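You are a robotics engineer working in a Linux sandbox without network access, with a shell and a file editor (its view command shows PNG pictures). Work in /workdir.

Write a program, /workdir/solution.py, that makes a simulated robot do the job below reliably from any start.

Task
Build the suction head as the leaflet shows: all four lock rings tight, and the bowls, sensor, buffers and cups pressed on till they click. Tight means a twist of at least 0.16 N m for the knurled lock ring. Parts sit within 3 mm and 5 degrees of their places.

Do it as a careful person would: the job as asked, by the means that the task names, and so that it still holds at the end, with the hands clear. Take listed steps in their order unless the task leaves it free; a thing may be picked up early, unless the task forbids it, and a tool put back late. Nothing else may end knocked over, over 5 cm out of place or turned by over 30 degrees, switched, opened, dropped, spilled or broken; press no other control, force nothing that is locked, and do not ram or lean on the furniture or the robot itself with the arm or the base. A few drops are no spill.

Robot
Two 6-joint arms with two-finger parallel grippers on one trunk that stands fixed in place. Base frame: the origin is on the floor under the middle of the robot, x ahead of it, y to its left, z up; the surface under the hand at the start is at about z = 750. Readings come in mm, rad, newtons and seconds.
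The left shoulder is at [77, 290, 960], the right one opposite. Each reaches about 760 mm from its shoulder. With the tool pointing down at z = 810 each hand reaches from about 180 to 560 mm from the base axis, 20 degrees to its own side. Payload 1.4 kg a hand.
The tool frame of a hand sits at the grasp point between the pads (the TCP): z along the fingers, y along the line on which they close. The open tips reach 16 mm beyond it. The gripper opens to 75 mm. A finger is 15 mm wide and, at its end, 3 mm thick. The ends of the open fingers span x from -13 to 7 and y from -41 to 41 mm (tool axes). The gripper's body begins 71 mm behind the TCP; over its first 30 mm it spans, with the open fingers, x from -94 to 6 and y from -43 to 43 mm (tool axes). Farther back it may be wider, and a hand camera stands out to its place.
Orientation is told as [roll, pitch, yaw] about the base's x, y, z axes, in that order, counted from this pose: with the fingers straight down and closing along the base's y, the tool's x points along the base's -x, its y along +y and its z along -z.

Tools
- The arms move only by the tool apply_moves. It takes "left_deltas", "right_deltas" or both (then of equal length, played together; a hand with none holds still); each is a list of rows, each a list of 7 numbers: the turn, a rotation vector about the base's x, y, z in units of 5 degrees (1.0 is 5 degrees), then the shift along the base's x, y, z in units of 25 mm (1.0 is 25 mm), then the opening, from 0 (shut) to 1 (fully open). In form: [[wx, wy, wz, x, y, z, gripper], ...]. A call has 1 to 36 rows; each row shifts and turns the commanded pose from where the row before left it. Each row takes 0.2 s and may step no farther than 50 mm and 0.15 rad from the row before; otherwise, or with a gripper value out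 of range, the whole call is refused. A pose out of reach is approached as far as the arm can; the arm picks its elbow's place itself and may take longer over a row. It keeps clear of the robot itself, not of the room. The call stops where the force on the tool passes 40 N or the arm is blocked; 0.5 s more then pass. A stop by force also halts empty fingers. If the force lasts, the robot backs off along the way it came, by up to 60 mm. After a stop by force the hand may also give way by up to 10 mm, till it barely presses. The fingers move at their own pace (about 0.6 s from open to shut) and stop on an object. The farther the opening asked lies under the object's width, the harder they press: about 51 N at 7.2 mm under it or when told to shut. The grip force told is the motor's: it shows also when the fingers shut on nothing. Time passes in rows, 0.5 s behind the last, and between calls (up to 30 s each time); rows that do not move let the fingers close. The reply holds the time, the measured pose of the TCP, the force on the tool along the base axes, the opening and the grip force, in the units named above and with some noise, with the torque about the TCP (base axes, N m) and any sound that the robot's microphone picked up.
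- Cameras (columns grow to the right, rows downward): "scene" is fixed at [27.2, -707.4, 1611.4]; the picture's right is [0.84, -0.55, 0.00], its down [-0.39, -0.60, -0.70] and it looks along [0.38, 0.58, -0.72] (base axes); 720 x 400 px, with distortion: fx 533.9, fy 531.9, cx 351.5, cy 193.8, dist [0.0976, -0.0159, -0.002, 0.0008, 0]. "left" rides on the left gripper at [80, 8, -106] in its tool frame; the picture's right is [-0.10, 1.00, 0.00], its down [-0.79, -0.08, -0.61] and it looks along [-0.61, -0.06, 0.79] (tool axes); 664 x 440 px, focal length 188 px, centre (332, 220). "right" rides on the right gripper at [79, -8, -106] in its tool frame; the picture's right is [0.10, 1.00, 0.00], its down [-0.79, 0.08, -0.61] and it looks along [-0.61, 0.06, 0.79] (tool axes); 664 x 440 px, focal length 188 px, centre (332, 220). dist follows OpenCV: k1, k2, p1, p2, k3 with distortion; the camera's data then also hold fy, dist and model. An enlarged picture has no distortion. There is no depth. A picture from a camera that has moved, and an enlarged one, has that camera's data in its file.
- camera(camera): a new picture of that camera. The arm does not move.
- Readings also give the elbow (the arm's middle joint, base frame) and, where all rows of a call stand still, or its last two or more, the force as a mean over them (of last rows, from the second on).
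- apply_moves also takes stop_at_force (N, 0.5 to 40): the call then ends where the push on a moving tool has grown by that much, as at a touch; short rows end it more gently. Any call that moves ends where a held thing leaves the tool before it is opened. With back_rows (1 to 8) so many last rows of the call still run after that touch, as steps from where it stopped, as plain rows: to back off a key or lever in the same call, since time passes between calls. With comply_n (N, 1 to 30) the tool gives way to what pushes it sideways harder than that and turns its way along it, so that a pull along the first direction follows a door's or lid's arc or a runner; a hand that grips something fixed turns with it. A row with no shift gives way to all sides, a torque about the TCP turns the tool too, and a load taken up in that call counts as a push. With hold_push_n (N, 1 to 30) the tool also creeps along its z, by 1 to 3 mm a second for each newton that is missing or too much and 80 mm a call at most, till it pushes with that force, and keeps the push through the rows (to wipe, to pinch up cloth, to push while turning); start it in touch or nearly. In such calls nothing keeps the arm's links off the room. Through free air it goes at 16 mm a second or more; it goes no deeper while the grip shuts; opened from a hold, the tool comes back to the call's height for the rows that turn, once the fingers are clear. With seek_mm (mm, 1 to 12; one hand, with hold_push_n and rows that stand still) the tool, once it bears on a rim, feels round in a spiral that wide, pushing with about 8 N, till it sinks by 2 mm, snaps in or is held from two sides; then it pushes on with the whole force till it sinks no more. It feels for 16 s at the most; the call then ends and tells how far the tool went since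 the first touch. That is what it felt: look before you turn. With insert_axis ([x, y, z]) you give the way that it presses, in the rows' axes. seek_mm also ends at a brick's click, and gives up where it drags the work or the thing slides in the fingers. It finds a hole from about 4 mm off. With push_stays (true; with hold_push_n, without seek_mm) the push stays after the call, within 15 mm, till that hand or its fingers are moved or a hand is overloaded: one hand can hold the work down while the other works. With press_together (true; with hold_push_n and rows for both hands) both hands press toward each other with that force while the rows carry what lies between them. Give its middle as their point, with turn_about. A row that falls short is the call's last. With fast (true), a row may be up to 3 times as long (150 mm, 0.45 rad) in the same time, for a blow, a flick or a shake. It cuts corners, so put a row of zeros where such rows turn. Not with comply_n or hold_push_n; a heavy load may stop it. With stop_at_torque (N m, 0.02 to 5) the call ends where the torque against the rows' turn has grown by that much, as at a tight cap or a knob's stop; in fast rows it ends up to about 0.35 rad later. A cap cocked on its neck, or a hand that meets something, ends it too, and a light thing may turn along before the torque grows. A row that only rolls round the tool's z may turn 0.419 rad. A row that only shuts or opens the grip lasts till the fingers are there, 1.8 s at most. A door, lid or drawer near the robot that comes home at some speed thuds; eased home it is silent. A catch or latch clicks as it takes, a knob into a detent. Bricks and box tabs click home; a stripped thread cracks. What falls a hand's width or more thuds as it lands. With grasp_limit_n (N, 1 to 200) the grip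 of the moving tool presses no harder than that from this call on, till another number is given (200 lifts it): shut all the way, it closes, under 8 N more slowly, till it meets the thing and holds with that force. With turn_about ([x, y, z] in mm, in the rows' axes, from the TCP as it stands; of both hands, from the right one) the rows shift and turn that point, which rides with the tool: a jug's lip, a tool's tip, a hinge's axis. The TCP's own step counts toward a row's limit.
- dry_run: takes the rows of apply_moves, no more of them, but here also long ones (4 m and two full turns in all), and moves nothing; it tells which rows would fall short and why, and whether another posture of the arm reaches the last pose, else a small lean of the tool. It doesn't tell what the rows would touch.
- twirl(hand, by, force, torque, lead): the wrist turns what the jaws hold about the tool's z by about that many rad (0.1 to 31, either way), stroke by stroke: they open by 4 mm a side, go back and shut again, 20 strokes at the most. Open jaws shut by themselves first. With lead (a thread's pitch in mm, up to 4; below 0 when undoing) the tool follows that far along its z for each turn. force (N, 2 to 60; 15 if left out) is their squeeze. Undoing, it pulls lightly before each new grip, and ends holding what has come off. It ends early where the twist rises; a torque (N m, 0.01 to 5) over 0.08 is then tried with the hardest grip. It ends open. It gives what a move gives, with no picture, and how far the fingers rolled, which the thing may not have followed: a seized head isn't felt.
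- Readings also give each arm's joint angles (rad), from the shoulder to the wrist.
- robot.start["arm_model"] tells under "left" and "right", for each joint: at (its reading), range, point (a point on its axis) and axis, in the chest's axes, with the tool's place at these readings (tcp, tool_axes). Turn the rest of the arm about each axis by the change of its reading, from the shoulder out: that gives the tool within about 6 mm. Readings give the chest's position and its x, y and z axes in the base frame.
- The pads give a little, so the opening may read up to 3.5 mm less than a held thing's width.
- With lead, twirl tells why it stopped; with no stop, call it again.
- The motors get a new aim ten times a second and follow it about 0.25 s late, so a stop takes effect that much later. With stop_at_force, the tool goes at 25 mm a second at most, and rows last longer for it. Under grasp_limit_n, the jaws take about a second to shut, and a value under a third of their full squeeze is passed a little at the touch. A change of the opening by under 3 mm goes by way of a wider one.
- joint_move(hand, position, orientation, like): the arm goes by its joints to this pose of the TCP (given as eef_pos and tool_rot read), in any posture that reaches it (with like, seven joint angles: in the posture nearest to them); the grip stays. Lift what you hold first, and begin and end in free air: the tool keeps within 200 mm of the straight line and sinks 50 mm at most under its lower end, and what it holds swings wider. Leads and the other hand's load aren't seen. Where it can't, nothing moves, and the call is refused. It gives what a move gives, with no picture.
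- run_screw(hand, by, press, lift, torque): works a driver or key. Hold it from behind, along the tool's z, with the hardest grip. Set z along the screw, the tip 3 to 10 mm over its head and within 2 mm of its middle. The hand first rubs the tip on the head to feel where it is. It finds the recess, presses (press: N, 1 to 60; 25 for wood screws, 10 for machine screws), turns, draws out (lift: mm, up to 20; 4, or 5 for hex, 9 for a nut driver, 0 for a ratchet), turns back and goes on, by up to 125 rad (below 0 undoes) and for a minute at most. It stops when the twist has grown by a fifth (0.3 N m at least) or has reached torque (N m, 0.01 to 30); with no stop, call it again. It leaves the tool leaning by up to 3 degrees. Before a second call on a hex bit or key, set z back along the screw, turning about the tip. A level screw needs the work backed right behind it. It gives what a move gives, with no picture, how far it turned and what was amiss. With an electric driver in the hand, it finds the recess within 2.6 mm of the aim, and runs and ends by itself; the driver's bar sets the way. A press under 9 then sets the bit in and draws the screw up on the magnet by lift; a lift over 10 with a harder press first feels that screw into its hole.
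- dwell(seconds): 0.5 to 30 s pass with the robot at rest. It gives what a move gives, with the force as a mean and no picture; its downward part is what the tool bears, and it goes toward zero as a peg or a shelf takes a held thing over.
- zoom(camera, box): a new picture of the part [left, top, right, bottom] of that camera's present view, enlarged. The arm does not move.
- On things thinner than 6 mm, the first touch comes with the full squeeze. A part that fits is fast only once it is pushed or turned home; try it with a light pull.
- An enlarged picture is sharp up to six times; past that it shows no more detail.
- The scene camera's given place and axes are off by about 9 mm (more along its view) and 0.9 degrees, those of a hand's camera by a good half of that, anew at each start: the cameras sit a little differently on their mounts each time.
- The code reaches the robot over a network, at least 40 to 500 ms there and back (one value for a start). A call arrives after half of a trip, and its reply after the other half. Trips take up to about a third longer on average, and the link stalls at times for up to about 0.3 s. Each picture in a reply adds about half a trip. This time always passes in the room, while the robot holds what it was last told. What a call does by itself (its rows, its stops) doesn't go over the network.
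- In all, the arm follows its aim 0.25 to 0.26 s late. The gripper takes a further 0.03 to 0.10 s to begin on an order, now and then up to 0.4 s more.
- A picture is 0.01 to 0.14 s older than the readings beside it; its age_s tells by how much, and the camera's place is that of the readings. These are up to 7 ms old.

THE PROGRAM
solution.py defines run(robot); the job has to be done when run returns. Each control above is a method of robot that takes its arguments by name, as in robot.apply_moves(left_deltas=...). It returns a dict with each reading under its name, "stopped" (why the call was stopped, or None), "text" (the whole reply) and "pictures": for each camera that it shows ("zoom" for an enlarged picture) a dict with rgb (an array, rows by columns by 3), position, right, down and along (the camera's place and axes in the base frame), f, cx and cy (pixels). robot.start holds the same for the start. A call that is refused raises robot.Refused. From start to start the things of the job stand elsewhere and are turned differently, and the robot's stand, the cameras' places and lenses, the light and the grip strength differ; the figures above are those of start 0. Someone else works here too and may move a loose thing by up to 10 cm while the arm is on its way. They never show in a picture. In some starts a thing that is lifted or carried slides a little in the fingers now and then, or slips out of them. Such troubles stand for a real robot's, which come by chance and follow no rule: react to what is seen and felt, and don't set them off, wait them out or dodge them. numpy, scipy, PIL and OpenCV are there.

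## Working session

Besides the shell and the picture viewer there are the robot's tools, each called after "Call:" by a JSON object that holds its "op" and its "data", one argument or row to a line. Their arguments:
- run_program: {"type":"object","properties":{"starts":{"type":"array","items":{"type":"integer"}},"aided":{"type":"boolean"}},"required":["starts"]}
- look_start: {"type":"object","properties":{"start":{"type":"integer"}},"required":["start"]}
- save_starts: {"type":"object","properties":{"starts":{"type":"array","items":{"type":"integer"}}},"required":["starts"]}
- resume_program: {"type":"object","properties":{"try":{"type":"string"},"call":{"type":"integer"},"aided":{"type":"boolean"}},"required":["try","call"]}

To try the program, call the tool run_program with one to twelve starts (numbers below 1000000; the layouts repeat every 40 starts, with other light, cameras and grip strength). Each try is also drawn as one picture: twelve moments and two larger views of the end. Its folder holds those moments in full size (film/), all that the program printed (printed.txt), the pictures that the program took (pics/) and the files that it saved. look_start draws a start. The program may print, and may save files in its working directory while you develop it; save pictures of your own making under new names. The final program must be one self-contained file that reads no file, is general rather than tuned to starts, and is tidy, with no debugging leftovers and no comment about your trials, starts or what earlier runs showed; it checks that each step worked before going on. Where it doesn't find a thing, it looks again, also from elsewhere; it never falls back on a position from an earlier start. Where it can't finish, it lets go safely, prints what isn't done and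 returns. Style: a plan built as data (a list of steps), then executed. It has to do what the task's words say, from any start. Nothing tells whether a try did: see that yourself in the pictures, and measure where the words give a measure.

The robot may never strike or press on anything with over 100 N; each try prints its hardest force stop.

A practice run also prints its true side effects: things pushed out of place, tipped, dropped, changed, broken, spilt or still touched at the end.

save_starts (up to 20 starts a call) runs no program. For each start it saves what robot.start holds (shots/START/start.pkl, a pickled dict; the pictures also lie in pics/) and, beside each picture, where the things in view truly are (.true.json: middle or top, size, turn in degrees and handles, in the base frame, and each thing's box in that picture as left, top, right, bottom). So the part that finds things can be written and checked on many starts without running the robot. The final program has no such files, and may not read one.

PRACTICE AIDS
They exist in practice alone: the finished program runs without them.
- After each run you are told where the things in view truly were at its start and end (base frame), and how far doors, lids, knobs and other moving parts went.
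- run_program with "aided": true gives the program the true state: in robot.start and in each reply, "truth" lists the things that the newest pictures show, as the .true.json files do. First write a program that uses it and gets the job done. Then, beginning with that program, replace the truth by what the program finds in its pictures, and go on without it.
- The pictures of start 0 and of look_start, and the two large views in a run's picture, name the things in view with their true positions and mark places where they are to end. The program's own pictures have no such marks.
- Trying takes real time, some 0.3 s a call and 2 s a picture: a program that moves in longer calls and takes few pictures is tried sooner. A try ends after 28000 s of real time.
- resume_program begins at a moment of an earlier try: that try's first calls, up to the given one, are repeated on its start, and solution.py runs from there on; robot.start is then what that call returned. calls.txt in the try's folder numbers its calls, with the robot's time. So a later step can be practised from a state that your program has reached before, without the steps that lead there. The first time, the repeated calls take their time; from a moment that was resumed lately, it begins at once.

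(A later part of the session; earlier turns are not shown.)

Call:
{"op": "run_program", "data": {
  "starts": [1]
}}

```text
start 1: the program ran to its end; ended at 8 s after 13 calls; force stops 0; side effects: none; picture: runs/005_start1/film.png
truly, at the start (base frame, mm): coil spring middle [413.0, 52.0, 775.0], turned -16.0 degrees; coil spring middle [307.0, 249.0, 775.0], turned -10.0 degrees; coil spring middle [330.0, -18.0, 775.0], turned 13.0 degrees; coil spring middle [256.0, 146.0, 775.0], turned -107.0 degrees; air filter middle [254.0, 15.0, 774.0], turned 151.0 degrees; air filter middle [396.0, 296.0, 774.0], turned -17.0 degrees; knurled lock ring middle [344.0, 355.0, 757.0], turned 27.0 degrees; suction cup middle [446.0, -256.0, 780.0], turned 66.0 degrees; knurled lock ring middle [228.0, 240.0, 757.0], turned -103.0 degrees; suction cup middle [282.0, -200.0, 780.0], turned 126.0 degrees; knurled lock ring middle [439.0, 130.0, 769.0], turned -34.0 degrees; suction cup middle [254.0, -428.0, 780.0], turned -14.0 degrees; knurled lock ring middle [346.0, 72.0, 769.0], turned 40.0 degrees; suction cup middle [496.0, -420.0, 780.0], turned 58.0 degrees; filter bowl middle [292.0, -295.0, 780.0], turned 12.0 degrees; buffer peg middle [346.0, -207.0, 790.0], turned 168.0 degrees
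truly, at the end (base frame, mm): coil spring middle [413.0, 52.0, 775.0], turned -16.0 degrees; coil spring middle [307.0, 249.0, 775.0], turned -10.0 degrees; coil spring middle [330.0, -18.0, 775.0], turned 13.0 degrees; coil spring middle [256.0, 146.0, 775.0], turned -107.0 degrees; air filter middle [254.0, 15.0, 774.0], turned 151.0 degrees; air filter middle [396.0, 296.0, 774.0], turned -17.0 degrees; knurled lock ring middle [344.0, 355.0, 757.0], turned 27.0 degrees; suction cup middle [446.0, -256.0, 780.0], turned 66.0 degrees; knurled lock ring middle [228.0, 240.0, 757.0], turned -103.0 degrees; suction cup middle [282.0, -200.0, 780.0], turned 126.0 degrees; knurled lock ring middle [439.0, 130.0, 769.0], turned -34.0 degrees; suction cup middle [254.0, -428.0, 780.0], turned -14.0 degrees; knurled lock ring middle [346.0, 72.0, 769.0], turned 40.0 degrees; suction cup middle [496.0, -420.0, 780.0], turned 58.0 degrees; filter bowl middle [292.0, -295.0, 780.0], turned 12.0 degrees; buffer peg middle [346.0, -207.0, 790.0], turned 168.0 degrees
idth: 75.1
right_grasp_force: 0.0
right_joint angles: [-0.599, 0.084, 0.0, 1.702, 1.353, 1.585, -0.595]
right_elbow: [94.9, -324.2, 1221.2]
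left joints allow a turn about the tool's z of: [2.967, -1.222]
chest position: [-0.0, 0.0, 959.9]
chest axes: [[1.0, 0.0, 0.0], [0.0, 1.0, 0.0], [0.0, 0.0, 1.0]] []
2.1575088500976562 {'stopped': None, 'text': 'left hand would fall short: row 3 (row 3: joint 4 at its end (1 is at the shoulder); short by 2.0 mm and 0.454 rad; no clear posture reaches the last pose from here; it does with the tool turned by [-0.367, 0.0, 0.367] rad about the base axes)', 'left hand would fall short': 'row 3 (row 3: joint 4 at its end (1 is at the shoulder); short by 2.0 mm and 0.454 rad; no clear posture reaches the last pose from here; it does with the tool turned by [-0.367, 0.0, 0.367] rad about the base axes)', 'pictures': {}}
0.851438045501709 t: 6.9
left_eef_pos: [330.0, 98.5, 947.7]
left_tool_rot: [0.007, 0.004, 0.487]
left_force: [2.9, -3.6, 0.9]
left_ft_torque: [0.01, 0.08, -0.08]
left_gripper_width: 0.2
left_grasp_force: 38.2
left_joint angles: [0.531, 0.342, 0.0, 1.55, 1.257, 1.573, 1.018]
left_elbow: [153.2, 246.4, 1212.0]
right_eef_pos: [258.6, -468.0, 989.3]
right_tool_rot: [-0.014, 0.005, -0.003]
right_force: [1.0, -0.3, 0.4]
right_ft_torque: [0.01, 0.06, 0.01]
right_gripper_width: 75.1
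right_grasp_force: 0.1
right_joint angles: [-0.599, 0.084, 0.0, 1.702, 1.353, 1.585, -0.595]
right_elbow: [94.9, -324.2, 1221.2]
chest position: [-0.0, 0.0, 959.9]
chest axes: [[1.0, 0.0001, 0.0], [-0.0001, 1.0, 0.0], [0.0, 0.0, 1.0]] []
0.8091561794281006 t: 8.1
left_eef_pos: [329.3, 99.3, 947.6]
left_tool_rot: [0.007, 0.003, 0.494]
left_force: [4.4, -2.0, 2.0]
left_mean force: [4.16, -2.64, 1.11]
left_ft_torque: [-0.01, 0.06, -0.04]
left_gripper_width: 74.7
left_grasp_force: 0.0
left_joint angles: [0.529, 0.339, 0.0, 1.559, 1.253, 1.571, 1.021]
left_elbow: [154.4, 244.8, 1208.5]
right_eef_pos: [258.5, -468.1, 989.3]
right_tool_rot: [-0.014, 0.005, -0.003]
right_force: [0.7, -0.5, -0.1]
right_mean force: [0.1, 0.14, -0.06]
right_ft_torque: [0.02, 0.02, -0.02]
right_gripper_width: 75.1
right_grasp_force: 0.0
right_joint angles: [-0.599, 0.084, 0.0, 1.702, 1.353, 1.585, -0.595]
right_elbow: [94.9, -324.2, 1221.2]
left joints allow a turn about the tool's z of: [3.316, -0.873]
right joints allow a turn about the tool's z of: [2.793, -1.396]
chest position: [-0.0, 0.0, 959.9]
chest axes: [[1.0, 0.0, 0.0], [0.0, 1.0, 0.0], [0.0, 0.0, 1.0]] []
```

View /workdir/tmp/a.png

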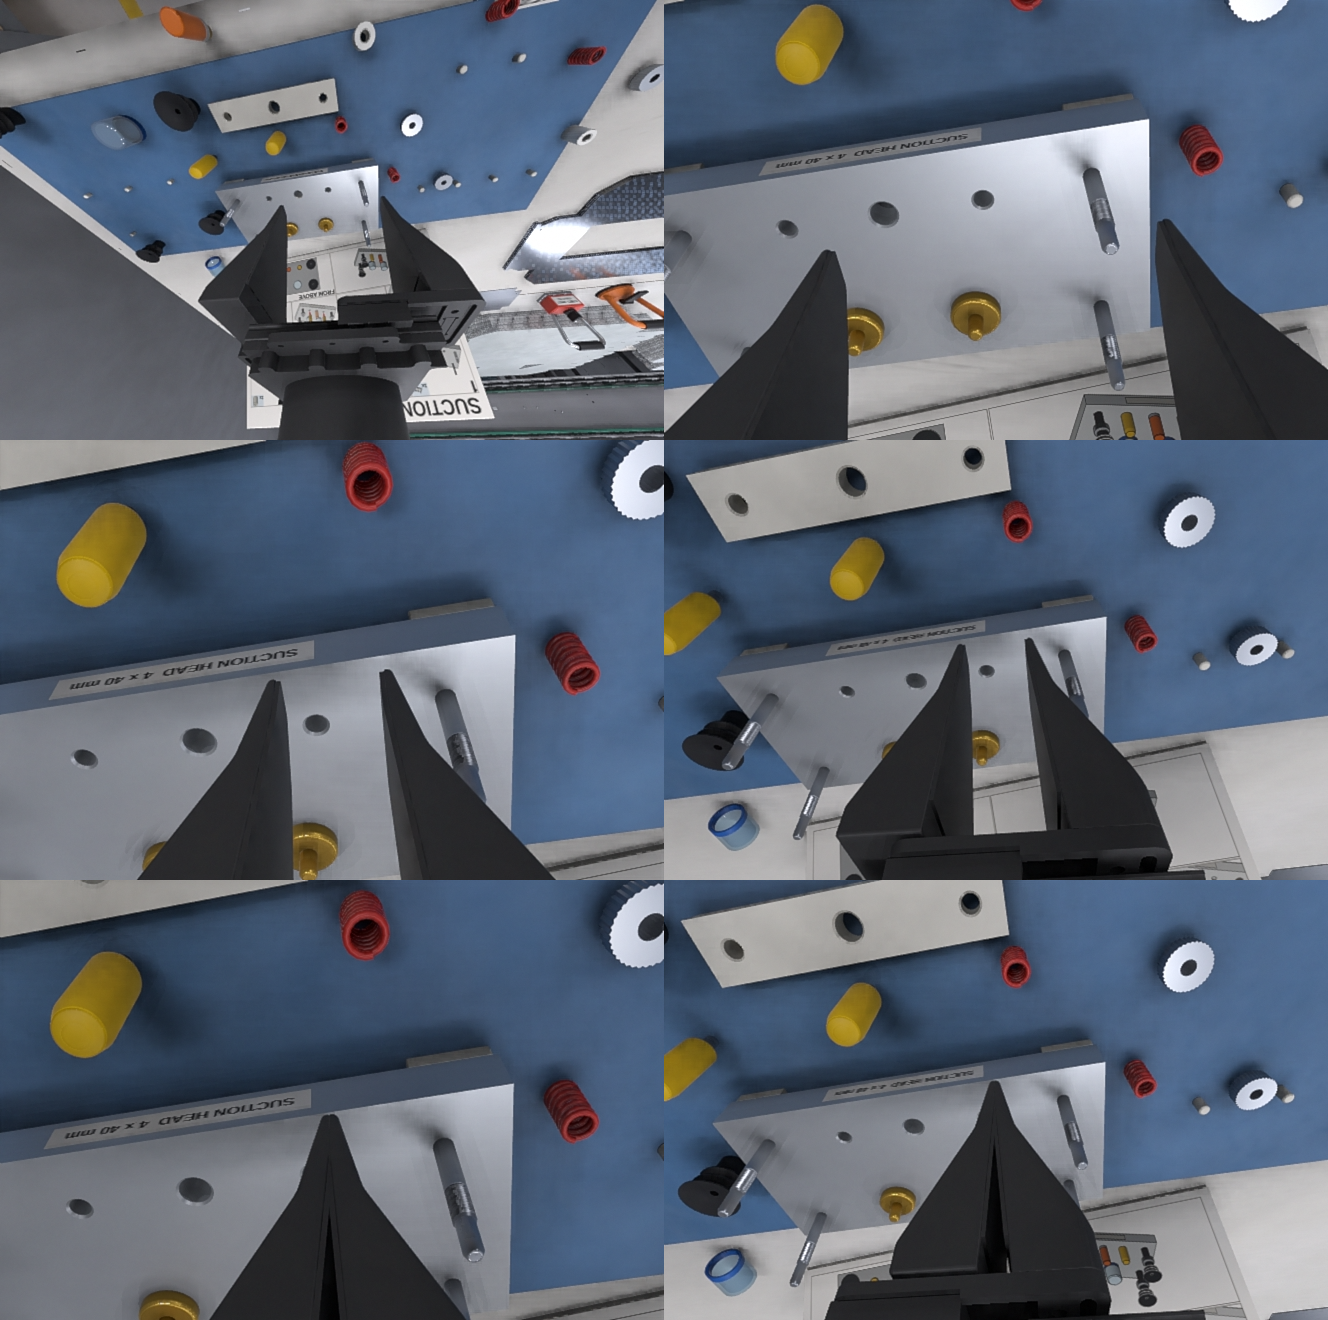

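```bash
mkdir -p /workdir/dev && cd /workdir && cat > dev/x.py <<'EOF'
"""development helpers"""
import numpy as np, pickle, time, os, cv2
from scipy.spatial.transform import Rotation as Rot
R0=np.diag([-1.,1,-1])
def rv(v): return Rot.from_rotvec(v).as_matrix()
def vr(R): return Rot.from_matrix(R).as_rotvec()
def rpy2R(a): return Rot.from_euler('xyz',a).as_matrix()@R0
def R2rpy(R): return Rot.from_matrix(R@R0.T).as_euler('xyz')
class Log:
    def __init__(s,robot):
        s.r=robot; s.log=[('start',{},robot.start)]; s.state=dict(robot.start); s.Refused=robot.Refused; s.start=robot.start
    def __getattr__(s,n):
        def f(**k):
            r=getattr(s.r,n)(**k); s.log.append((n,k,r)); s.state.update({a:b for a,b in r.items()}); return r
        return f
    def pose(s,h): return np.array(s.state[h+'_eef_pos']),rpy2R(s.state[h+'_tool_rot'])
    def save(s,name='log.pkl'): pickle.dump(s.log,open(name,'wb'))
def rows(dp,dr,g,n=None,v=30,w=0.12):
    dp=np.array(dp,float);dr=np.array(dr,float)
    n=n or int(max(1,np.ceil(np.linalg.norm(dp)/v),np.ceil(np.linalg.norm(dr)/w)))
    return [[*(dr/n/np.radians(5)).tolist(),*(dp/n/25).tolist(),g]]*n
EOF
cat > solution.py <<'EOF'
import sys; sys.path.insert(0,'/workdir/dev')
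from x import *
def run(robot):
    t0=time.time()
    b=Log(robot); h='left'
    def mv(rs,tag='',**k):
        t=time.time()
        r=b.apply_moves(left_deltas=rs,**k)
        print(tag,len(rs),r['t'],r['left_eef_pos'],r['left_tool_rot'],r['left_force'],r['stopped'],round(time.time()-t,2))
    p,R=b.pose(h)
    mv(rows(np.array([340,120,880])-p,[0,0,0],1),'to 340,120,880')
    for i in range(3): mv(rows([0,0,0],[0,0,0],1),'zero')
    for i in range(6): mv(rows([1,0,0],[0,0,0],1),'+1x')
    for i in range(6): mv(rows([-1,0,0],[0,0,0],1),'-1x')
    for i in range(4): mv(rows([0,1,0],[0,0,0],1),'+1y')
    for i in range(4): mv(rows([0,-1,0],[0,0,0],1),'-1y')
    for i in range(3): mv(rows([0,0,2],[0,0,0],1),'+2z')
    for i in range(3): mv(rows([0,0,-2],[0,0,0],1),'-2z')
    mv(rows([0,0,30],[0,0,0],1),'+30z')
    mv(rows([0,0,-30],[0,0,0],1),'-30z')
    mv(rows([0,0,30],[0,0,0],1,n=6),'+30z slow')
    mv(rows([0,0,-30],[0,0,0],1,n=6),'-30z slow')
    mv(rows([30,0,0],[0,0,0],1),'+30x')
    mv(rows([-30,0,0],[0,0,0],1),'-30x')
    mv(rows([0,30,0],[0,0,0],1),'+30y')
    mv(rows([0,-30,0],[0,0,0],1),'-30y')
    mv(rows([0,0,0],[0,0,0],1,n=10),'zeros')
    b.save()
    print('wall',t0,time.time())
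EOF
```

```text
(no output)
```

Call:
{"op": "run_program", "data": {
  "starts": [1,0,2,3]
}}

```text
start 1: the program ran to its end; ended at 35 s after 39 calls; force stops 0; side effects: none; picture: runs/006_start1/film.png
truly, at the start (base frame, mm): coil spring middle [413.0, 52.0, 775.0], turned -16.0 degrees; coil spring middle [307.0, 249.0, 775.0], turned -10.0 degrees; coil spring middle [330.0, -18.0, 775.0], turned 13.0 degrees; coil spring middle [256.0, 146.0, 775.0], turned -107.0 degrees; air filter middle [254.0, 15.0, 774.0], turned 151.0 degrees; air filter middle [396.0, 296.0, 774.0], turned -17.0 degrees; knurled lock ring middle [344.0, 355.0, 757.0], turned 27.0 degrees; suction cup middle [446.0, -256.0, 780.0], turned 66.0 degrees; knurled lock ring middle [228.0, 240.0, 757.0], turned -103.0 degrees; suction cup middle [282.0, -200.0, 780.0], turned 126.0 degrees; knurled lock ring middle [439.0, 130.0, 769.0], turned -34.0 degrees; suction cup middle [254.0, -428.0, 780.0], turned -14.0 degrees; knurled lock ring middle [346.0, 72.0, 769.0], turned 40.0 degrees; suction cup middle [496.0, -420.0, 780.0], turned 58.0 degrees; filter bowl middle [292.0, -295.0, 780.0], turned 12.0 degrees; buffer peg middle [346.0, -207.0, 790.0], turned 168.0 degrees
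truly, at the end (base frame, mm): coil spring middle [413.0, 52.0, 775.0], turned -16.0 degrees; coil spring middle [307.0, 249.0, 775.0], turned -10.0 degrees; coil spring middle [330.0, -18.0, 775.0], turned 13.0 degrees; coil spring middle [256.0, 146.0, 775.0], turned -107.0 degrees; air filter middle [254.0, 15.0, 774.0], turned 151.0 degrees; air filter middle [396.0, 296.0, 774.0], turned -17.0 degrees; knurled lock ring middle [344.0, 355.0, 757.0], turned 27.0 degrees; suction cup middle [446.0, -256.0, 780.0], turned 66.0 degrees; knurled lock ring middle [228.0, 240.0, 757.0], turned -103.0 degrees; suction cup middle [282.0, -200.0, 780.0], turned 126.0 degrees; knurled lock ring middle [439.0, 130.0, 769.0], turned -34.0 degrees; suction cup middle [254.0, -428.0, 780.0], turned -14.0 degrees; knurled lock ring middle [346.0, 72.0, 769.0], turned 40.0 degrees; suction cup middle [496.0, -420.0, 780.0], turned 58.0 degrees; filter bowl middle [292.0, -295.0, 780.0], turned 12.0 degrees; buffer peg middle [346.0, -207.0, 790.0], turned 168.0 degrees
] None 0.56
-1x 1 9.3 [342.5, 119.2, 880.7] [-0.005, 0.002, -0.002] [-1.9, 0.6, 0.4] None 0.63
-1x 1 10.0 [342.5, 119.3, 880.7] [-0.005, 0.002, -0.002] [-4.1, 0.3, -0.6] None 0.51
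-1x 1 10.8 [342.4, 118.9, 880.8] [-0.005, 0.002, -0.004] [3.2, -1.6, 0.0] None 0.5
-1x 1 11.6 [342.5, 119.1, 880.8] [-0.005, 0.002, -0.004] [0.6, -0.5, 0.9] None 1.52
-1x 1 12.3 [341.7, 119.4, 879.8] [-0.005, 0.003, -0.004] [4.0, -2.1, 2.3] None 0.49
-1x 1 13.1 [339.8, 120.4, 878.0] [-0.004, 0.007, -0.004] [3.7, -2.0, 0.2] None 0.63
+1y 1 13.9 [339.8, 120.7, 878.0] [-0.002, 0.009, -0.004] [2.6, -1.9, 0.2] None 0.55
+1y 1 14.6 [339.7, 120.9, 878.2] [-0.002, 0.009, -0.002] [3.3, -1.7, 0.1] None 0.7
+1y 1 15.4 [339.4, 121.6, 877.4] [-0.002, 0.01, -0.004] [2.8, -2.1, 0.0] None 0.69
+1y 1 16.2 [339.1, 122.6, 877.6] [-0.002, 0.01, -0.002] [2.8, -2.4, -0.7] None 0.49
-1y 1 16.9 [339.3, 122.5, 877.5] [-0.002, 0.01, -0.002] [2.2, -1.6, -0.4] None 1.22
-1y 1 17.7 [339.0, 122.2, 877.5] [-0.002, 0.01, -0.004] [1.4, -1.5, -0.7] None 0.47
-1y 1 18.5 [339.1, 122.2, 877.6] [-0.002, 0.01, -0.004] [2.7, -2.1, 0.1] None 0.49
-1y 1 19.2 [338.5, 121.6, 877.7] [-0.002, 0.01, -0.005] [-1.0, 0.1, -0.6] None 0.47
+2z 1 20.0 [338.2, 121.6, 877.9] [-0.002, 0.01, -0.005] [0.6, -0.3, -1.9] None 0.5
+2z 1 20.8 [337.9, 121.7, 878.3] [0.0, 0.012, -0.005] [-0.4, 0.7, -1.8] None 0.47
+2z 1 21.6 [337.4, 121.6, 880.2] [0.002, 0.016, -0.007] [1.0, 0.7, -3.5] None 0.53
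-2z 1 22.4 [337.8, 121.7, 879.9] [0.002, 0.014, -0.005] [0.2, -0.7, -1.3] None 1.32
-2z 1 23.1 [338.9, 122.2, 879.5] [0.0, 0.012, -0.004] [1.9, -2.1, -0.6] None 0.66
-2z 1 24.0 [340.1, 120.7, 879.2] [-0.003, 0.005, -0.005] [2.6, -0.8, 1.0] None 0.74
+30z 1 24.7 [338.2, 122.9, 902.4] [0.004, 0.017, -0.003] [-2.4, 1.6, -2.6] None 0.69
-30z 1 25.5 [344.3, 119.6, 885.9] [-0.016, -0.016, -0.002] [-0.2, 1.0, 2.8] None 0.69
+30z slow 6 27.3 [338.1, 122.0, 902.3] [0.004, 0.018, -0.005] [-0.8, 0.3, -2.4] None 1.48
-30z slow 6 29.1 [341.6, 120.0, 885.4] [-0.012, -0.011, -0.005] [0.8, 0.3, 1.4] None 1.8
+30x 1 29.8 [367.0, 119.1, 881.8] [-0.009, -0.004, -0.004] [-7.0, 2.6, -0.6] None 0.62
-30x 1 30.6 [341.6, 122.4, 876.7] [0.0, 0.014, -0.002] [5.6, -1.5, 0.7] None 0.7
+30y 1 31.4 [340.7, 148.5, 877.2] [0.0, 0.01, -0.004] [5.0, -3.3, -0.5] None 0.63
-30y 1 32.2 [340.7, 121.4, 881.6] [-0.011, -0.006, -0.004] [-3.4, 2.7, -0.1] None 0.74
zeros 10 34.8 [340.8, 121.1, 881.6] [-0.01, -0.007, -0.003] [-2.0, 1.6, -0.7] None 1.85
wall 1797949544.1284375 1797949573.8917053

start 0: the program ran to its end; ended at 36 s after 39 calls; force stops 0; side effects: none; picture: runs/006_start0/film.png
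truly, at the start (base frame, mm): coil spring middle [434.0, 209.0, 775.0], turned -170.0 degrees; coil spring middle [385.0, -60.0, 775.0], turned -44.0 degrees; coil spring middle [346.0, -20.0, 775.0], turned 67.0 degrees; coil spring middle [440.0, 107.0, 775.0], turned 14.0 degrees; air filter middle [333.0, 206.0, 762.0], turned 98.0 degrees; air filter middle [450.0, -136.0, 774.0], turned -143.0 degrees; knurled lock ring middle [452.0, 271.0, 757.0], turned -22.0 degrees; suction cup middle [440.0, -192.0, 780.0], turned -176.0 degrees; knurled lock ring middle [330.0, 39.0, 757.0], turned -123.0 degrees; suction cup middle [374.0, -349.0, 780.0], turned -76.0 degrees; knurled lock ring middle [507.0, 20.0, 769.0], turned 37.0 degrees; suction cup middle [462.0, -304.0, 780.0], turned -119.0 degrees; knurled lock ring middle [556.0, 12.0, 769.0], turned -71.0 degrees; suction cup middle [591.0, -538.0, 780.0], turned 0.0 degrees; filter bowl middle [539.0, -399.0, 780.0], turned -125.0 degrees; buffer peg middle [435.0, 24.0, 790.0], turned 46.0 degrees
truly, at the end (base frame, mm): coil spring middle [434.0, 209.0, 775.0], turned -170.0 degrees; coil spring middle [385.0, -60.0, 775.0], turned -44.0 degrees; coil spring middle [346.0, -20.0, 775.0], turned 67.0 degrees; coil spring middle [440.0, 107.0, 775.0], turned 14.0 degrees; air filter middle [333.0, 206.0, 762.0], turned 98.0 degrees; air filter middle [450.0, -136.0, 774.0], turned -143.0 degrees; knurled lock ring middle [452.0, 271.0, 757.0], turned -22.0 degrees; suction cup middle [440.0, -192.0, 780.0], turned -176.0 degrees; knurled lock ring middle [330.0, 39.0, 757.0], turned -123.0 degrees; suction cup middle [374.0, -349.0, 780.0], turned -76.0 degrees; knurled lock ring middle [507.0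, 20.0, 769.0], turned 37.0 degrees; suction cup middle [462.0, -304.0, 780.0], turned -119.0 degrees; knurled lock ring middle [556.0, 12.0, 769.0], turned -71.0 degrees; suction cup middle [591.0, -538.0, 780.0], turned 0.0 degrees; filter bowl middle [539.0, -399.0, 780.0], turned -125.0 degrees; buffer peg middle [435.0, 24.0, 790.0], turned 46.0 degrees
1, 118.5, 882.3] [-0.012, -0.007, -0.004] [-2.3, 2.0, 0.3] None 0.67
-1x 1 10.4 [343.1, 118.6, 882.3] [-0.012, -0.005, -0.004] [-3.1, 1.3, 0.1] None 0.59
-1x 1 11.3 [343.3, 118.5, 882.4] [-0.012, -0.007, -0.003] [0.5, -0.4, 1.0] None 0.55
-1x 1 12.1 [342.8, 118.3, 881.7] [-0.012, -0.005, -0.004] [2.2, -1.3, 1.6] None 1.64
-1x 1 12.9 [342.6, 118.3, 881.8] [-0.012, -0.005, -0.004] [2.8, -1.6, 0.8] None 0.54
-1x 1 13.7 [340.8, 119.3, 880.5] [-0.009, 0.0, -0.003] [2.8, -0.9, 0.1] None 0.48
+1y 1 14.6 [340.9, 119.6, 880.5] [-0.009, 0.0, -0.003] [1.9, -1.1, 1.1] None 0.6
+1y 1 15.4 [339.8, 120.5, 879.5] [-0.007, 0.003, -0.004] [3.3, -1.0, 0.3] None 0.62
+1y 1 16.2 [339.9, 121.1, 879.3] [-0.007, 0.003, -0.004] [3.0, -1.2, -0.2] None 0.59
+1y 1 17.0 [339.8, 122.0, 878.9] [-0.007, 0.005, -0.004] [3.4, -2.5, 0.2] None 0.48
-1y 1 17.8 [339.6, 122.0, 879.0] [-0.007, 0.005, -0.004] [2.4, -1.9, -0.1] None 1.57
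-1y 1 18.7 [339.7, 121.9, 878.8] [-0.007, 0.005, -0.004] [1.6, -0.7, -1.5] None 0.71
-1y 1 19.5 [339.8, 121.2, 878.6] [-0.007, 0.003, -0.004] [2.9, -1.5, -0.2] None 0.67
-1y 1 20.3 [339.3, 120.7, 878.7] [-0.007, 0.003, -0.005] [1.5, -1.1, 0.2] None 0.57
+2z 1 21.1 [339.0, 120.6, 878.7] [-0.007, 0.005, -0.007] [2.5, 0.2, -0.1] None 0.52
+2z 1 21.9 [338.5, 121.1, 879.3] [-0.005, 0.007, -0.005] [1.2, -0.5, -0.8] None 0.69
+2z 1 22.8 [337.0, 121.5, 880.1] [-0.002, 0.012, -0.007] [0.6, -0.1, -1.9] None 0.6
-2z 1 23.6 [337.3, 121.3, 879.9] [-0.004, 0.012, -0.007] [0.6, -0.7, -1.6] None 1.58
-2z 1 24.4 [337.5, 121.5, 879.8] [-0.004, 0.012, -0.005] [0.6, -0.4, -1.7] None 0.5
-2z 1 25.2 [339.8, 120.5, 879.2] [-0.009, 0.002, -0.005] [2.3, -1.2, 0.4] None 0.91
+30z 1 26.0 [338.4, 122.4, 901.8] [-0.002, 0.016, -0.004] [-0.3, 0.2, -3.7] None 0.92
-30z 1 26.8 [342.1, 119.6, 885.1] [-0.018, -0.016, -0.003] [2.5, -0.8, 2.5] None 0.97
+30z slow 6 28.7 [337.4, 121.9, 903.9] [-0.002, 0.015, -0.005] [0.7, -0.9, -2.5] None 1.34
-30z slow 6 30.5 [341.7, 119.6, 885.0] [-0.017, -0.014, -0.005] [-1.6, 1.5, 1.1] None 2.19
+30x 1 31.3 [366.5, 119.3, 881.2] [-0.014, -0.009, -0.003] [-6.3, 2.7, -1.4] None 0.63
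-30x 1 32.1 [341.2, 123.2, 877.2] [-0.004, 0.01, -0.004] [5.4, -2.2, -0.2] None 0.72
+30y 1 32.9 [340.6, 149.7, 877.8] [-0.005, 0.007, -0.004] [7.6, -4.3, -0.8] None 0.97
-30y 1 33.7 [340.7, 123.0, 883.2] [-0.016, -0.01, -0.003] [-6.5, 3.0, -0.7] None 0.84
zeros 10 36.4 [340.9, 122.5, 883.3] [-0.016, -0.012, -0.005] [-4.3, 2.3, -0.7] None 3.07
wall 1797949546.0069213 1797949580.7204237

start 2: the program ran to its end; ended at 39 s after 39 calls; force stops 0; side effects: none; picture: runs/006_start2/film.png
truly, at the start (base frame, mm): coil spring middle [309.0, 37.0, 775.0], turned 11.0 degrees; coil spring middle [423.0, -2.0, 775.0], turned 63.0 degrees; coil spring middle [232.0, 89.0, 763.0], turned -135.0 degrees; coil spring middle [320.0, 129.0, 775.0], turned -138.0 degrees; air filter middle [366.0, 89.0, 774.0], turned -43.0 degrees; air filter middle [256.0, -103.0, 774.0], turned -13.0 degrees; knurled lock ring middle [235.0, 219.0, 760.0], turned 146.0 degrees; suction cup middle [370.0, -345.0, 780.0], turned -90.0 degrees; knurled lock ring middle [359.0, 176.0, 769.0], turned 46.0 degrees; suction cup middle [226.0, -371.0, 765.0], turned 94.0 degrees; knurled lock ring middle [423.0, 80.0, 769.0], turned -162.0 degrees; suction cup middle [433.0, -316.0, 780.0], turned 152.0 degrees; knurled lock ring middle [355.0, -69.0, 769.0], turned 116.0 degrees; suction cup middle [500.0, -418.0, 780.0], turned 98.0 degrees; filter bowl middle [302.0, -278.0, 780.0], turned -130.0 degrees; buffer peg middle [293.0, 183.0, 790.0], turned 124.0 degrees
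truly, at the end (base frame, mm): coil spring middle [309.0, 37.0, 775.0], turned 11.0 degrees; coil spring middle [423.0, -2.0, 775.0], turned 63.0 degrees; coil spring middle [232.0, 89.0, 763.0], turned -135.0 degrees; coil spring middle [320.0, 129.0, 775.0], turned -138.0 degrees; air filter middle [366.0, 89.0, 774.0], turned -43.0 degrees; air filter middle [256.0, -103.0, 774.0], turned -13.0 degrees; knurled lock ring middle [235.0, 219.0, 760.0], turned 146.0 degrees; suction cup middle [370.0, -345.0, 780.0], turned -90.0 degrees; knurled lock ring middle [359.0, 176.0, 769.0], turned 46.0 degrees; suction cup middle [226.0, -371.0, 765.0], turned 94.0 degrees; knurled lock ring middle [423.0, 80.0, 769.0], turned -162.0 degrees; suction cup middle [433.0, -316.0, 780.0], turned 152.0 degrees; knurled lock ring middle [355.0, -69.0, 769.0], turned 116.0 degrees; suction cup middle [500.0, -418.0, 780.0], turned 98.0 degrees; filter bowl middle [302.0, -278.0, 780.0], turned -130.0 degrees; buffer peg middle [293.0, 183.0, 790.0], turned 124.0 degrees
 [0.005, -0.007, 0.0] [-4.6, 1.2, -1.3] None 0.7
-1x 1 10.6 [342.2, 119.3, 880.9] [0.005, -0.007, 0.0] [-2.1, 0.7, -0.2] None 0.73
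-1x 1 11.5 [342.2, 119.3, 881.0] [0.005, -0.007, 0.0] [-0.8, -1.0, 1.1] None 1.34
-1x 1 12.4 [342.2, 119.3, 880.9] [0.005, -0.007, 0.0] [-0.9, -0.3, 0.9] None 0.7
-1x 1 13.3 [342.2, 119.3, 881.0] [0.005, -0.007, 0.0] [0.0, 0.1, 0.7] None 0.6
-1x 1 14.2 [342.1, 119.2, 881.0] [0.005, -0.007, 0.0] [2.2, -1.5, 0.6] None 0.64
-1x 1 15.1 [341.1, 119.8, 880.4] [0.007, -0.005, 0.0] [3.3, -1.6, 1.5] None 0.71
+1y 1 15.9 [340.6, 120.5, 879.6] [0.007, -0.003, 0.0] [2.6, -2.0, 0.2] None 0.55
+1y 1 16.8 [339.9, 121.2, 879.3] [0.009, 0.0, 0.0] [3.3, -2.3, 1.0] None 1.8
+1y 1 17.7 [339.2, 121.8, 878.6] [0.011, 0.0, 0.0] [4.4, -2.6, 0.8] None 0.92
+1y 1 18.6 [338.8, 123.6, 877.5] [0.011, 0.001, 0.0] [0.3, -1.4, -0.5] None 0.89
-1y 1 19.5 [338.8, 123.7, 877.6] [0.011, 0.001, 0.0] [1.7, -1.1, -0.6] None 0.88
-1y 1 20.4 [338.5, 123.3, 877.6] [0.011, 0.001, 0.0] [-1.2, -1.7, -1.7] None 0.89
-1y 1 21.3 [337.9, 122.5, 877.5] [0.01, 0.002, -0.004] [0.9, -0.1, -1.2] None 0.92
-1y 1 22.2 [337.9, 122.3, 877.5] [0.01, 0.002, -0.004] [1.0, 0.7, -1.1] None 1.86
+2z 1 23.1 [337.8, 122.4, 877.8] [0.01, 0.003, -0.004] [-1.3, 1.0, -1.2] None 0.61
+2z 1 23.9 [338.3, 122.0, 879.7] [0.01, 0.002, -0.004] [0.0, 1.1, -2.4] None 0.6
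+2z 1 24.8 [337.4, 122.2, 880.2] [0.012, 0.007, -0.004] [-0.5, 0.3, -2.1] None 0.76
-2z 1 25.7 [338.3, 121.7, 880.6] [0.012, 0.004, -0.004] [-1.5, 1.6, -1.3] None 0.71
-2z 1 26.6 [338.6, 121.6, 880.6] [0.011, 0.002, -0.004] [2.0, 0.4, -0.9] None 0.56
-2z 1 27.5 [339.3, 120.9, 880.1] [0.008, -0.002, -0.003] [1.6, -0.4, -0.6] None 1.76
+30z 1 28.4 [338.6, 121.9, 903.1] [0.014, 0.007, -0.004] [-0.7, 1.0, -2.3] None 0.78
-30z 1 29.3 [342.6, 119.8, 885.8] [-0.004, -0.023, -0.004] [1.1, -1.3, 3.3] None 0.62
+30z slow 6 31.2 [338.9, 122.4, 903.8] [0.014, 0.009, -0.003] [-1.1, 0.4, -1.9] None 1.54
-30z slow 6 33.1 [341.5, 120.1, 885.1] [-0.002, -0.019, -0.003] [1.3, -0.9, 1.2] None 1.64
+30x 1 34.0 [367.0, 120.2, 881.2] [0.003, -0.012, -0.002] [-7.9, 3.4, -1.4] None 1.88
-30x 1 34.9 [340.9, 122.7, 877.2] [0.012, 0.004, -0.003] [5.6, -1.7, 0.1] None 0.8
+30y 1 35.8 [340.4, 147.8, 878.9] [0.011, 0.002, -0.002] [5.7, -4.1, 0.1] None 0.75
-30y 1 36.7 [339.5, 122.2, 883.9] [0.001, -0.014, -0.003] [-5.1, 3.4, -1.8] None 0.81
zeros 10 39.4 [339.7, 121.8, 882.8] [0.002, -0.012, -0.003] [-4.4, 2.9, 0.0] None 1.92
wall 1797949547.731248 1797949585.7338736

start 3: the program ran to its end; ended at 38 s after 39 calls; force stops 0; side effects: none; picture: runs/006_start3/film.png
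truly, at the start (base frame, mm): coil spring middle [412.0, 85.0, 775.0], turned -96.0 degrees; coil spring middle [231.0, 55.0, 763.0], turned -137.0 degrees; coil spring middle [314.0, 59.0, 775.0], turned 38.0 degrees; coil spring middle [360.0, -145.0, 775.0], turned -145.0 degrees; air filter middle [299.0, 123.0, 774.0], turned -15.0 degrees; air filter middle [425.0, 267.0, 762.0], turned -90.0 degrees; knurled lock ring middle [452.0, 189.0, 769.0], turned 127.0 degrees; suction cup middle [227.0, -430.0, 765.0], turned 38.0 degrees; knurled lock ring middle [453.0, -27.0, 769.0], turned 53.0 degrees; suction cup middle [337.0, -335.0, 780.0], turned -32.0 degrees; knurled lock ring middle [295.0, -38.0, 769.0], turned -105.0 degrees; suction cup middle [402.0, -404.0, 780.0], turned 37.0 degrees; knurled lock ring middle [340.0, -24.0, 769.0], turned 171.0 degrees; suction cup middle [479.0, -564.0, 780.0], turned 89.0 degrees; filter bowl middle [507.0, -414.0, 780.0], turned 10.0 degrees; buffer peg middle [359.0, -77.0, 790.0], turned -134.0 degrees
truly, at the end (base frame, mm): coil spring middle [412.0, 85.0, 775.0], turned -96.0 degrees; coil spring middle [231.0, 55.0, 763.0], turned -137.0 degrees; coil spring middle [314.0, 59.0, 775.0], turned 38.0 degrees; coil spring middle [360.0, -145.0, 775.0], turned -145.0 degrees; air filter middle [299.0, 123.0, 774.0], turned -15.0 degrees; air filter middle [425.0, 267.0, 762.0], turned -90.0 degrees; knurled lock ring middle [452.0, 189.0, 769.0], turned 127.0 degrees; suction cup middle [227.0, -430.0, 765.0], turned 38.0 degrees; knurled lock ring middle [453.0, -27.0, 769.0], turned 53.0 degrees; suction cup middle [337.0, -335.0, 780.0], turned -32.0 degrees; knurled lock ring middle [295.0,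 -38.0, 769.0], turned -105.0 degrees; suction cup middle [402.0, -404.0, 780.0], turned 37.0 degrees; knurled lock ring middle [340.0, -24.0, 769.0], turned 171.0 degrees; suction cup middle [479.0, -564.0, 780.0], turned 89.0 degrees; filter bowl middle [507.0, -414.0, 780.0], turned 10.0 degrees; buffer peg middle [359.0, -77.0, 790.0], turned -134.0 degrees
0.52
-1x 1 10.2 [344.2, 119.7, 880.6] [0.0, -0.016, -0.003] [-1.8, 0.6, 0.8] None 0.57
-1x 1 11.1 [344.2, 119.5, 880.6] [0.0, -0.016, -0.003] [-0.3, -0.4, 0.8] None 1.45
-1x 1 11.9 [344.3, 119.4, 880.8] [0.0, -0.017, -0.004] [3.1, -2.1, 0.5] None 0.75
-1x 1 12.9 [343.4, 119.6, 880.2] [0.002, -0.014, -0.003] [2.3, -2.3, 1.4] None 0.86
-1x 1 13.8 [342.2, 120.2, 878.6] [0.004, -0.012, -0.003] [1.6, -2.3, 1.2] None 0.76
-1x 1 14.7 [340.9, 120.4, 878.1] [0.005, -0.009, -0.003] [4.0, -2.1, 0.9] None 0.76
+1y 1 15.5 [340.5, 121.4, 877.6] [0.005, -0.007, -0.003] [3.0, -1.4, -1.1] None 0.78
+1y 1 16.4 [340.6, 121.5, 877.5] [0.005, -0.007, -0.003] [2.2, -1.1, 0.6] None 1.26
+1y 1 17.3 [340.1, 122.6, 876.9] [0.007, -0.005, -0.004] [3.4, -3.1, 0.4] None 0.58
+1y 1 18.1 [339.5, 123.1, 877.2] [0.007, -0.005, -0.004] [2.7, -2.8, 0.4] None 0.61
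-1y 1 19.0 [339.5, 123.2, 877.2] [0.007, -0.005, -0.004] [3.9, -3.2, 0.2] None 0.53
-1y 1 19.9 [339.6, 122.8, 877.1] [0.007, -0.005, -0.004] [3.0, -1.3, 0.3] None 0.55
-1y 1 20.8 [339.3, 122.3, 877.0] [0.007, -0.005, -0.004] [1.6, -0.8, -0.3] None 0.61
-1y 1 21.7 [339.0, 121.6, 877.0] [0.007, -0.005, -0.007] [0.9, -0.3, -0.5] None 1.22
+2z 1 22.6 [339.0, 122.0, 877.2] [0.007, -0.006, -0.005] [0.3, -0.2, -1.2] None 0.55
+2z 1 23.4 [337.9, 122.3, 877.4] [0.009, 0.0, -0.005] [-0.6, 0.3, -2.1] None 0.78
+2z 1 24.3 [337.9, 122.4, 879.3] [0.009, 0.0, -0.005] [0.3, 0.9, -2.5] None 0.75
-2z 1 25.1 [338.0, 122.1, 879.1] [0.009, 0.0, -0.007] [-2.9, 1.3, -1.3] None 0.61
-2z 1 26.0 [338.5, 122.5, 879.3] [0.009, -0.002, -0.005] [2.5, -1.8, 0.0] None 0.6
-2z 1 26.9 [339.2, 121.4, 878.6] [0.005, -0.007, -0.007] [1.2, -0.1, 0.3] None 1.57
+30z 1 27.8 [340.1, 121.9, 903.8] [0.011, 0.002, -0.005] [-4.0, 2.0, -1.5] None 0.77
-30z 1 28.6 [346.2, 118.6, 885.5] [-0.007, -0.029, -0.005] [0.6, -0.4, 1.7] None 0.8
+30z slow 6 30.5 [339.7, 121.5, 903.3] [0.009, 0.0, -0.007] [2.7, -1.0, -1.4] None 1.43
-30z slow 6 32.4 [342.5, 119.9, 884.3] [-0.005, -0.026, -0.005] [-0.6, -0.4, 2.5] None 1.5
+30x 1 33.2 [368.7, 120.1, 879.5] [-0.002, -0.021, -0.004] [-6.2, 1.7, -1.4] None 1.6
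-30x 1 34.1 [341.5, 123.9, 875.5] [0.007, -0.004, -0.005] [5.9, -2.1, 0.5] None 0.83
+30y 1 34.9 [339.4, 150.0, 877.4] [0.007, -0.005, -0.003] [1.9, -1.7, 1.3] None 1.04
-30y 1 35.8 [339.3, 125.0, 880.9] [-0.002, -0.021, -0.007] [-4.2, 3.2, -0.6] None 0.83
zeros 10 38.4 [339.3, 124.2, 880.9] [-0.003, -0.022, -0.009] [-4.4, 3.1, -0.6] None 2.13
wall 1797949548.8178976 1797949583.4575152
```

```bash
cd /workdir; ls runs; tail -qn1 runs/00[6-9]*/printed.txt
```

```text
002_start1
003_start1
004_start1
005_start1
006_start0
006_start1
006_start2
006_start3
wall 1797949546.0069213 1797949580.7204237
wall 1797949544.1284375 1797949573.8917053
wall 1797949547.731248 1797949585.7338736
wall 1797949548.8178976 1797949583.4575152
```

```bash
cd /workdir && cat >> dev/x.py <<'EOF'
J=[0,1,3,4,5,6]
class Kin:
    def __init__(s,start,h):
        m=start['arm_model'][h]; c=np.array(start['chest position']); A=np.array(start['chest axes']).T
        s.q0=np.array(m['at'])[J]; s.lim=np.array(m['range'])[J]
        s.pt=np.array(m['point'])[J]+[0,0,960.]; s.ax=np.array(m['axis'])[J]; s.ax/=np.linalg.norm(s.ax,axis=1)[:,None]
        s.p0=np.array(m['tcp'])+[0,0,960.]; u,_,v=np.linalg.svd(np.array(m['tool_axes']).T); s.R0=u@v
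    def fk(s,q,jac=False):
        R=np.eye(3);t=np.zeros(3);ax=[];pt=[]
        for i in range(6):
            ax.append(R@s.ax[i]);pt.append(R@s.pt[i]+t)
            Ri=cv2.Rodrigues(s.ax[i]*(q[i]-s.q0[i]))[0]
            t=t+R@(s.pt[i]-Ri@s.pt[i]);R=R@Ri
        p=R@s.p0+t;Rt=R@s.R0
        if not jac: return p,Rt
        ax=np.array(ax);pt=np.array(pt)
        return p,Rt,np.vstack([np.cross(ax,p-pt).T,ax.T]),pt
    def ik(s,p,R,q=None):
        q=(s.q0 if q is None else q).copy()
        for i in range(60):
            pp,RR,Jm,_=s.fk(q,True)
            e=np.r_[p-pp,vr(R@RR.T)*200];Jm=Jm*np.array([1,1,1,200,200,200])[:,None]
            if np.abs(e).max()<1e-3:break
            d=np.linalg.solve(Jm.T@Jm+np.eye(6)*25,Jm.T@e);q=np.clip(q+d*min(1,0.4/np.abs(d).max()),s.lim[:,0],s.lim[:,1])
        return q,np.abs(e).max()
def loadlog(d): return pickle.load(open(f'/workdir/runs/{d}/log.pkl','rb'))
EOF
python3 - <<'EOF'
import sys; sys.path.insert(0,'/workdir/dev')
from x import *
np.set_printoptions(precision=1,suppress=True,linewidth=170)
L=loadlog('006_start1'); k=Kin(L[0][2],'left')
for h in ['left','right']:
    kk=Kin(L[0][2],h); q=np.array([0,0,np.pi/2,np.pi/2,np.pi/2,0]); p,R,Jm,pt=kk.fk(q,True); print(h,p,(R*1000).ravel(),'\n',pt.ravel(),'\n',(Jm[3:].T*1000).ravel())
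pc=np.array(L[0][2]['left_eef_pos']);Rc=rpy2R(L[0][2]['left_tool_rot'])
for n,a,r in L[1:]:
    for row in a['left_deltas']: pc=pc+np.array(row[3:6])*25
    q=np.array(r['left_joint angles'])[J]; p,R=k.fk(q)
    qc,e=k.ik(pc,Rc); qm,e=k.ik(np.array(r['left_eef_pos']),rpy2R(r['left_tool_rot']))
    print(np.array(a['left_deltas']).sum(0)[3:6]*25,'fk err',p-r['left_eef_pos'],'q-qc',(q-qc)*1000,'qm-q',(qm-q)*1000)
EOF
```

```text
left [ 281.   300.  1043.7] [-1000.      0.     -0.1     0.   1000.      0.      0.1     0.  -1000. ] 
 [  60.   300.   919.1   80.   300.   960.    80.   300.  1223.9  325.   300.  1284.   364.6  300.  1209.9  325.   300.  1174.7] 
 [    0.      0.  -1000.      0.1  1000.      0.      0.1  1000.     -0.      0.1  1000.     -0.   1000.     -0.1    -0.1     0.1     0.   1000. ]
right [ 281.  -300.  1043.7] [-1000.     -0.1     0.1    -0.1  1000.     -0.1    -0.1    -0.1 -1000. ] 
 [  60.  -300.   919.1   80.  -300.   960.    80.  -300.  1224.   325.  -300.  1284.   364.5 -300.  1210.   325.  -300.  1174.7] 
 [    0.      0.   1000.     -0.   1000.      0.     -0.   1000.      0.     -0.   1000.     -0.  -1000.     -0.     -0.1     0.1    -0.1 -1000. ]
[  80.6   37.2 -111. ] fk err [0.3 0.2 0. ] q-qc [  6.4 -15.7  -7.    7.6   4.1   6.4] qm-q [ 0.6  0.5 -0.3  0.8 -0.8  0.6]
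[0. 0. 0.] fk err [-0.2  0.5 -0.4] q-qc [  6.4 -15.7  -5.    7.6   4.1   6.4] qm-q [ 0.5 -0.  -1.6  0.5 -0.8  0.5]
[0. 0. 0.] fk err [-0.2  0.4 -0.3] q-qc [  6.4 -15.7  -5.    7.6   4.1   6.4] qm-q [ 0.2 -0.1 -1.1  0.1 -0.8  0.2]
[0. 0. 0.] fk err [-0.2  0.4 -0.3] q-qc [  6.4 -15.7  -5.    7.6   4.1   6.4] qm-q [ 0.2 -0.1 -1.1  0.1 -0.8  0.2]
[1. 0. 0.] fk err [-0.1  0.2  0.1] q-qc [  5.7 -13.9  -0.3   4.1   4.1   5.7] qm-q [-0.3  0.1  0.1 -0.8 -0.6  1.7]
[1. 0. 0.] fk err [ 0.4 -0.2  0.2] q-qc [  7.  -12.1   2.3   2.6   4.1   7. ] qm-q [-0.9 -0.1  1.5 -0.  -2.1  0.1]
[1. 0. 0.] fk err [ 0.6 -0.1  0.5] q-qc [  6.3 -15.3   7.    1.1   4.1   7.3] qm-q [ 0.4  0.9  1.3  0.1 -0.4  0.4]
[1. 0. 0.] fk err [-0.2  0.4  0. ] q-qc [  5.6 -12.5  11.7   1.5   4.1   8.5] qm-q [ 0.5  0.4 -0.6 -1.  -0.5 -1.5]
[1. 0. 0.] fk err [0.2 0.1 0.5] q-qc [  6.8 -12.7   9.5   0.    4.1   9.8] qm-q [-0.1  0.1  2.  -2.1 -1.3 -0. ]
[1. 0. 0.] fk err [ 0.2  0.2 -0. ] q-qc [  7.1 -11.9  14.2  -3.5   4.1   9.1] qm-q [ 0.4  0.5 -0.8  1.  -0.5  0.4]
[-1.  0.  0.] fk err [ 0.2  0.3 -0. ] q-qc [ 5.8 -8.7  9.5 -2.   4.1  7.8] qm-q [ 0.6  0.7 -1.   1.1 -0.5  0.7]
[-1.  0.  0.] fk err [ 0.2  0.2 -0. ] q-qc [ 4.6 -5.5  4.7 -0.5  4.1  6.5] qm-q [ 0.4  0.5 -0.8  1.  -0.5  0.4]
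[-1.  0.  0.] fk err [ 0.1  0.3 -0.1] q-qc [ 4.3 -2.3  0.   1.1  4.1  5.3] qm-q [ 0.7  1.  -1.8  1.7 -0.5 -0.3]
[-1.  0.  0.] fk err [ 0.2  0.4 -0.1] q-qc [ 2.   0.9 -4.7  2.6  4.1  4. ] qm-q [ 1.1  0.9 -1.7  1.6 -0.5 -0.9]
[-1.  0.  0.] fk err [-0.1  0.3 -0.5] q-qc [ 1.7  4.1 -3.3  0.1  4.1  2.7] qm-q [ 0.2 -0.1 -1.8  1.7 -1.  -0.8]
[-1.  0.  0.] fk err [-0.   0.3  0.3] q-qc [0.4 5.3 0.  0.6 4.1 1.4] qm-q [-0.2 -0.1  1.3 -2.5 -2.1 -1.1]
[0. 1. 0.] fk err [ 0.2 -0.2  0.5] q-qc [ 2.8  7.  -3.5  1.4  4.1  3.7] qm-q [-0.5  1.9 -0.2  0.7 -1.3 -1.5]
[0. 1. 0.] fk err [0.2 0.1 0.1] q-qc [ 4.1  8.7 -5.1  2.1  4.1  6.1] qm-q [-0.1  0.8 -0.5  1.1 -1.3 -0.1]
[0. 1. 0.] fk err [0.3 0.3 0.5] q-qc [ 4.5 10.5 -5.6  2.9  4.1  6.5] qm-q [ 0.7  0.6  1.4 -1.7 -1.7 -1.3]
[0. 1. 0.] fk err [0.  0.5 0.1] q-qc [ 4.9 10.2 -4.1  3.7  4.1  6.9] qm-q [ 0.5 -0.5  1.1 -2.3 -1.7  0.5]
[ 0. -1.  0.] fk err [-0.2  0.6  0.2] q-qc [ 2.5  8.5 -1.6  2.9  4.1  4.5] qm-q [ 0.5  0.4  0.1 -2.3 -1.7  0.4]
[ 0. -1.  0.] fk err [-0.2  0.4  0.2] q-qc [2.1 6.7 0.9 2.1 4.1 2.1] qm-q [-0.2  0.2  0.5 -2.4 -1.7 -0.2]
[ 0. -1.  0.] fk err [-0.3  0.4  0.1] q-qc [-0.2  5.   3.5  1.4  4.1 -0.3] qm-q [-0.4  0.4 -0.2 -1.9 -1.7 -0.4]
[ 0. -1.  0.] fk err [-0.1  0.4  0. ] q-qc [-0.6  3.3  6.   0.6  4.1 -2.6] qm-q [-0.1 -0.5  0.7 -1.9 -1.7  0.9]
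[0. 0. 2.] fk err [-0.2  0.2 -0.1] q-qc [ 0.4  5.6 10.9 -5.7  4.1 -2.6] qm-q [-0.7 -1.7  1.6 -2.6 -1.7  1.3]
[0. 0. 2.] fk err [-0.1  0.7 -0.5] q-qc [ -0.6   8.   15.8 -10.9   4.1  -2.6] qm-q [ 0.9 -0.9 -0.9 -0.2 -0.9  1.8]
[0. 0. 2.] fk err [0.4 0.4 0. ] q-qc [ 0.4  8.2 13.8 -9.2  4.1 -2.6] qm-q [ 0.9  1.7 -1.9  2.7 -1.1  0.9]
[ 0.  0. -2.] fk err [-0.1  0.3 -0.3] q-qc [ 0.4  8.   8.8 -1.9  4.1 -2.6] qm-q [ 0.3 -0.7 -0.5 -0.1 -0.1  2.3]
[ 0.  0. -2.] fk err [ 0.1  0.2 -0.3] q-qc [-2.6  5.6  4.9  0.3  4.1 -2.6] qm-q [ 0.3 -0.1 -1.   1.2 -0.9  0.2]
[ 0.  0. -2.] fk err [-0.   0.4 -0.3] q-qc [-0.6  3.3  0.   0.6  4.1 -2.6] qm-q [ 0.7 -0.2 -0.9  0.6 -0.2  1.7]
[ 0.  0. 30.] fk err [ 0.1 -0.1 -0. ] q-qc [ -2.6  12.3  15.9 -10.4   4.1  -2.6] qm-q [-0.1 -1.1  1.4 -1.   0.2  0.9]
[  0.   0. -30.] fk err [-0.2  0.  -0. ] q-qc [ -2.6 -10.7 -12.    3.6   4.1  -2.6] qm-q [-1.1 -1.5  1.8 -2.6 -1.6  0.9]
[ 0.  0. 30.] fk err [ 0.1 -0.3  0. ] q-qc [ -0.6  12.3  15.9 -12.4   2.1  -2.6] qm-q [ 0.2  1.3 -1.4  2.3  1.7  1.1]
[  0.   0. -30.] fk err [ 0.2 -0.3 -0. ] q-qc [ -0.6 -13.7  -5.    3.6   2.1  -2.6] qm-q [ 0.3 -1.3  1.7 -0.4  1.5  1.2]
[30.  0.  0.] fk err [-0.5 -0.  -0.5] q-qc [  7.9 -15.8  17.9  -6.6   4.1   7.8] qm-q [-1.3 -1.9  0.5 -1.8 -1.4 -1.2]
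[-30.   0.   0.] fk err [ 0.2  0.5 -0. ] q-qc [-7.6 15.3 -7.   3.6  4.1 -5.6] qm-q [ 0.7  1.  -1.3  1.1 -1.8  0.6]
[ 0. 30.  0.] fk err [ 0.3 -0.2  0.2] q-qc [  5.   16.7 -11.7   3.3   4.1   5. ] qm-q [ 0.2 -0.7  1.9 -0.6  0.6  0.2]
[  0. -30.   0.] fk err [-0.3  0.3 -0.4] q-qc [ -2.6 -10.7   9.   -6.4   4.1  -2.6] qm-q [-0.7 -0.8 -0.7 -0.6 -2.  -0.7]
[0. 0. 0.] fk err [-0. -0.  0.] q-qc [ -2.6 -10.7   7.   -6.4   2.1  -2.6] qm-q [ 0.4 -0.4  0.6 -0.6  1.4  1.4]
```

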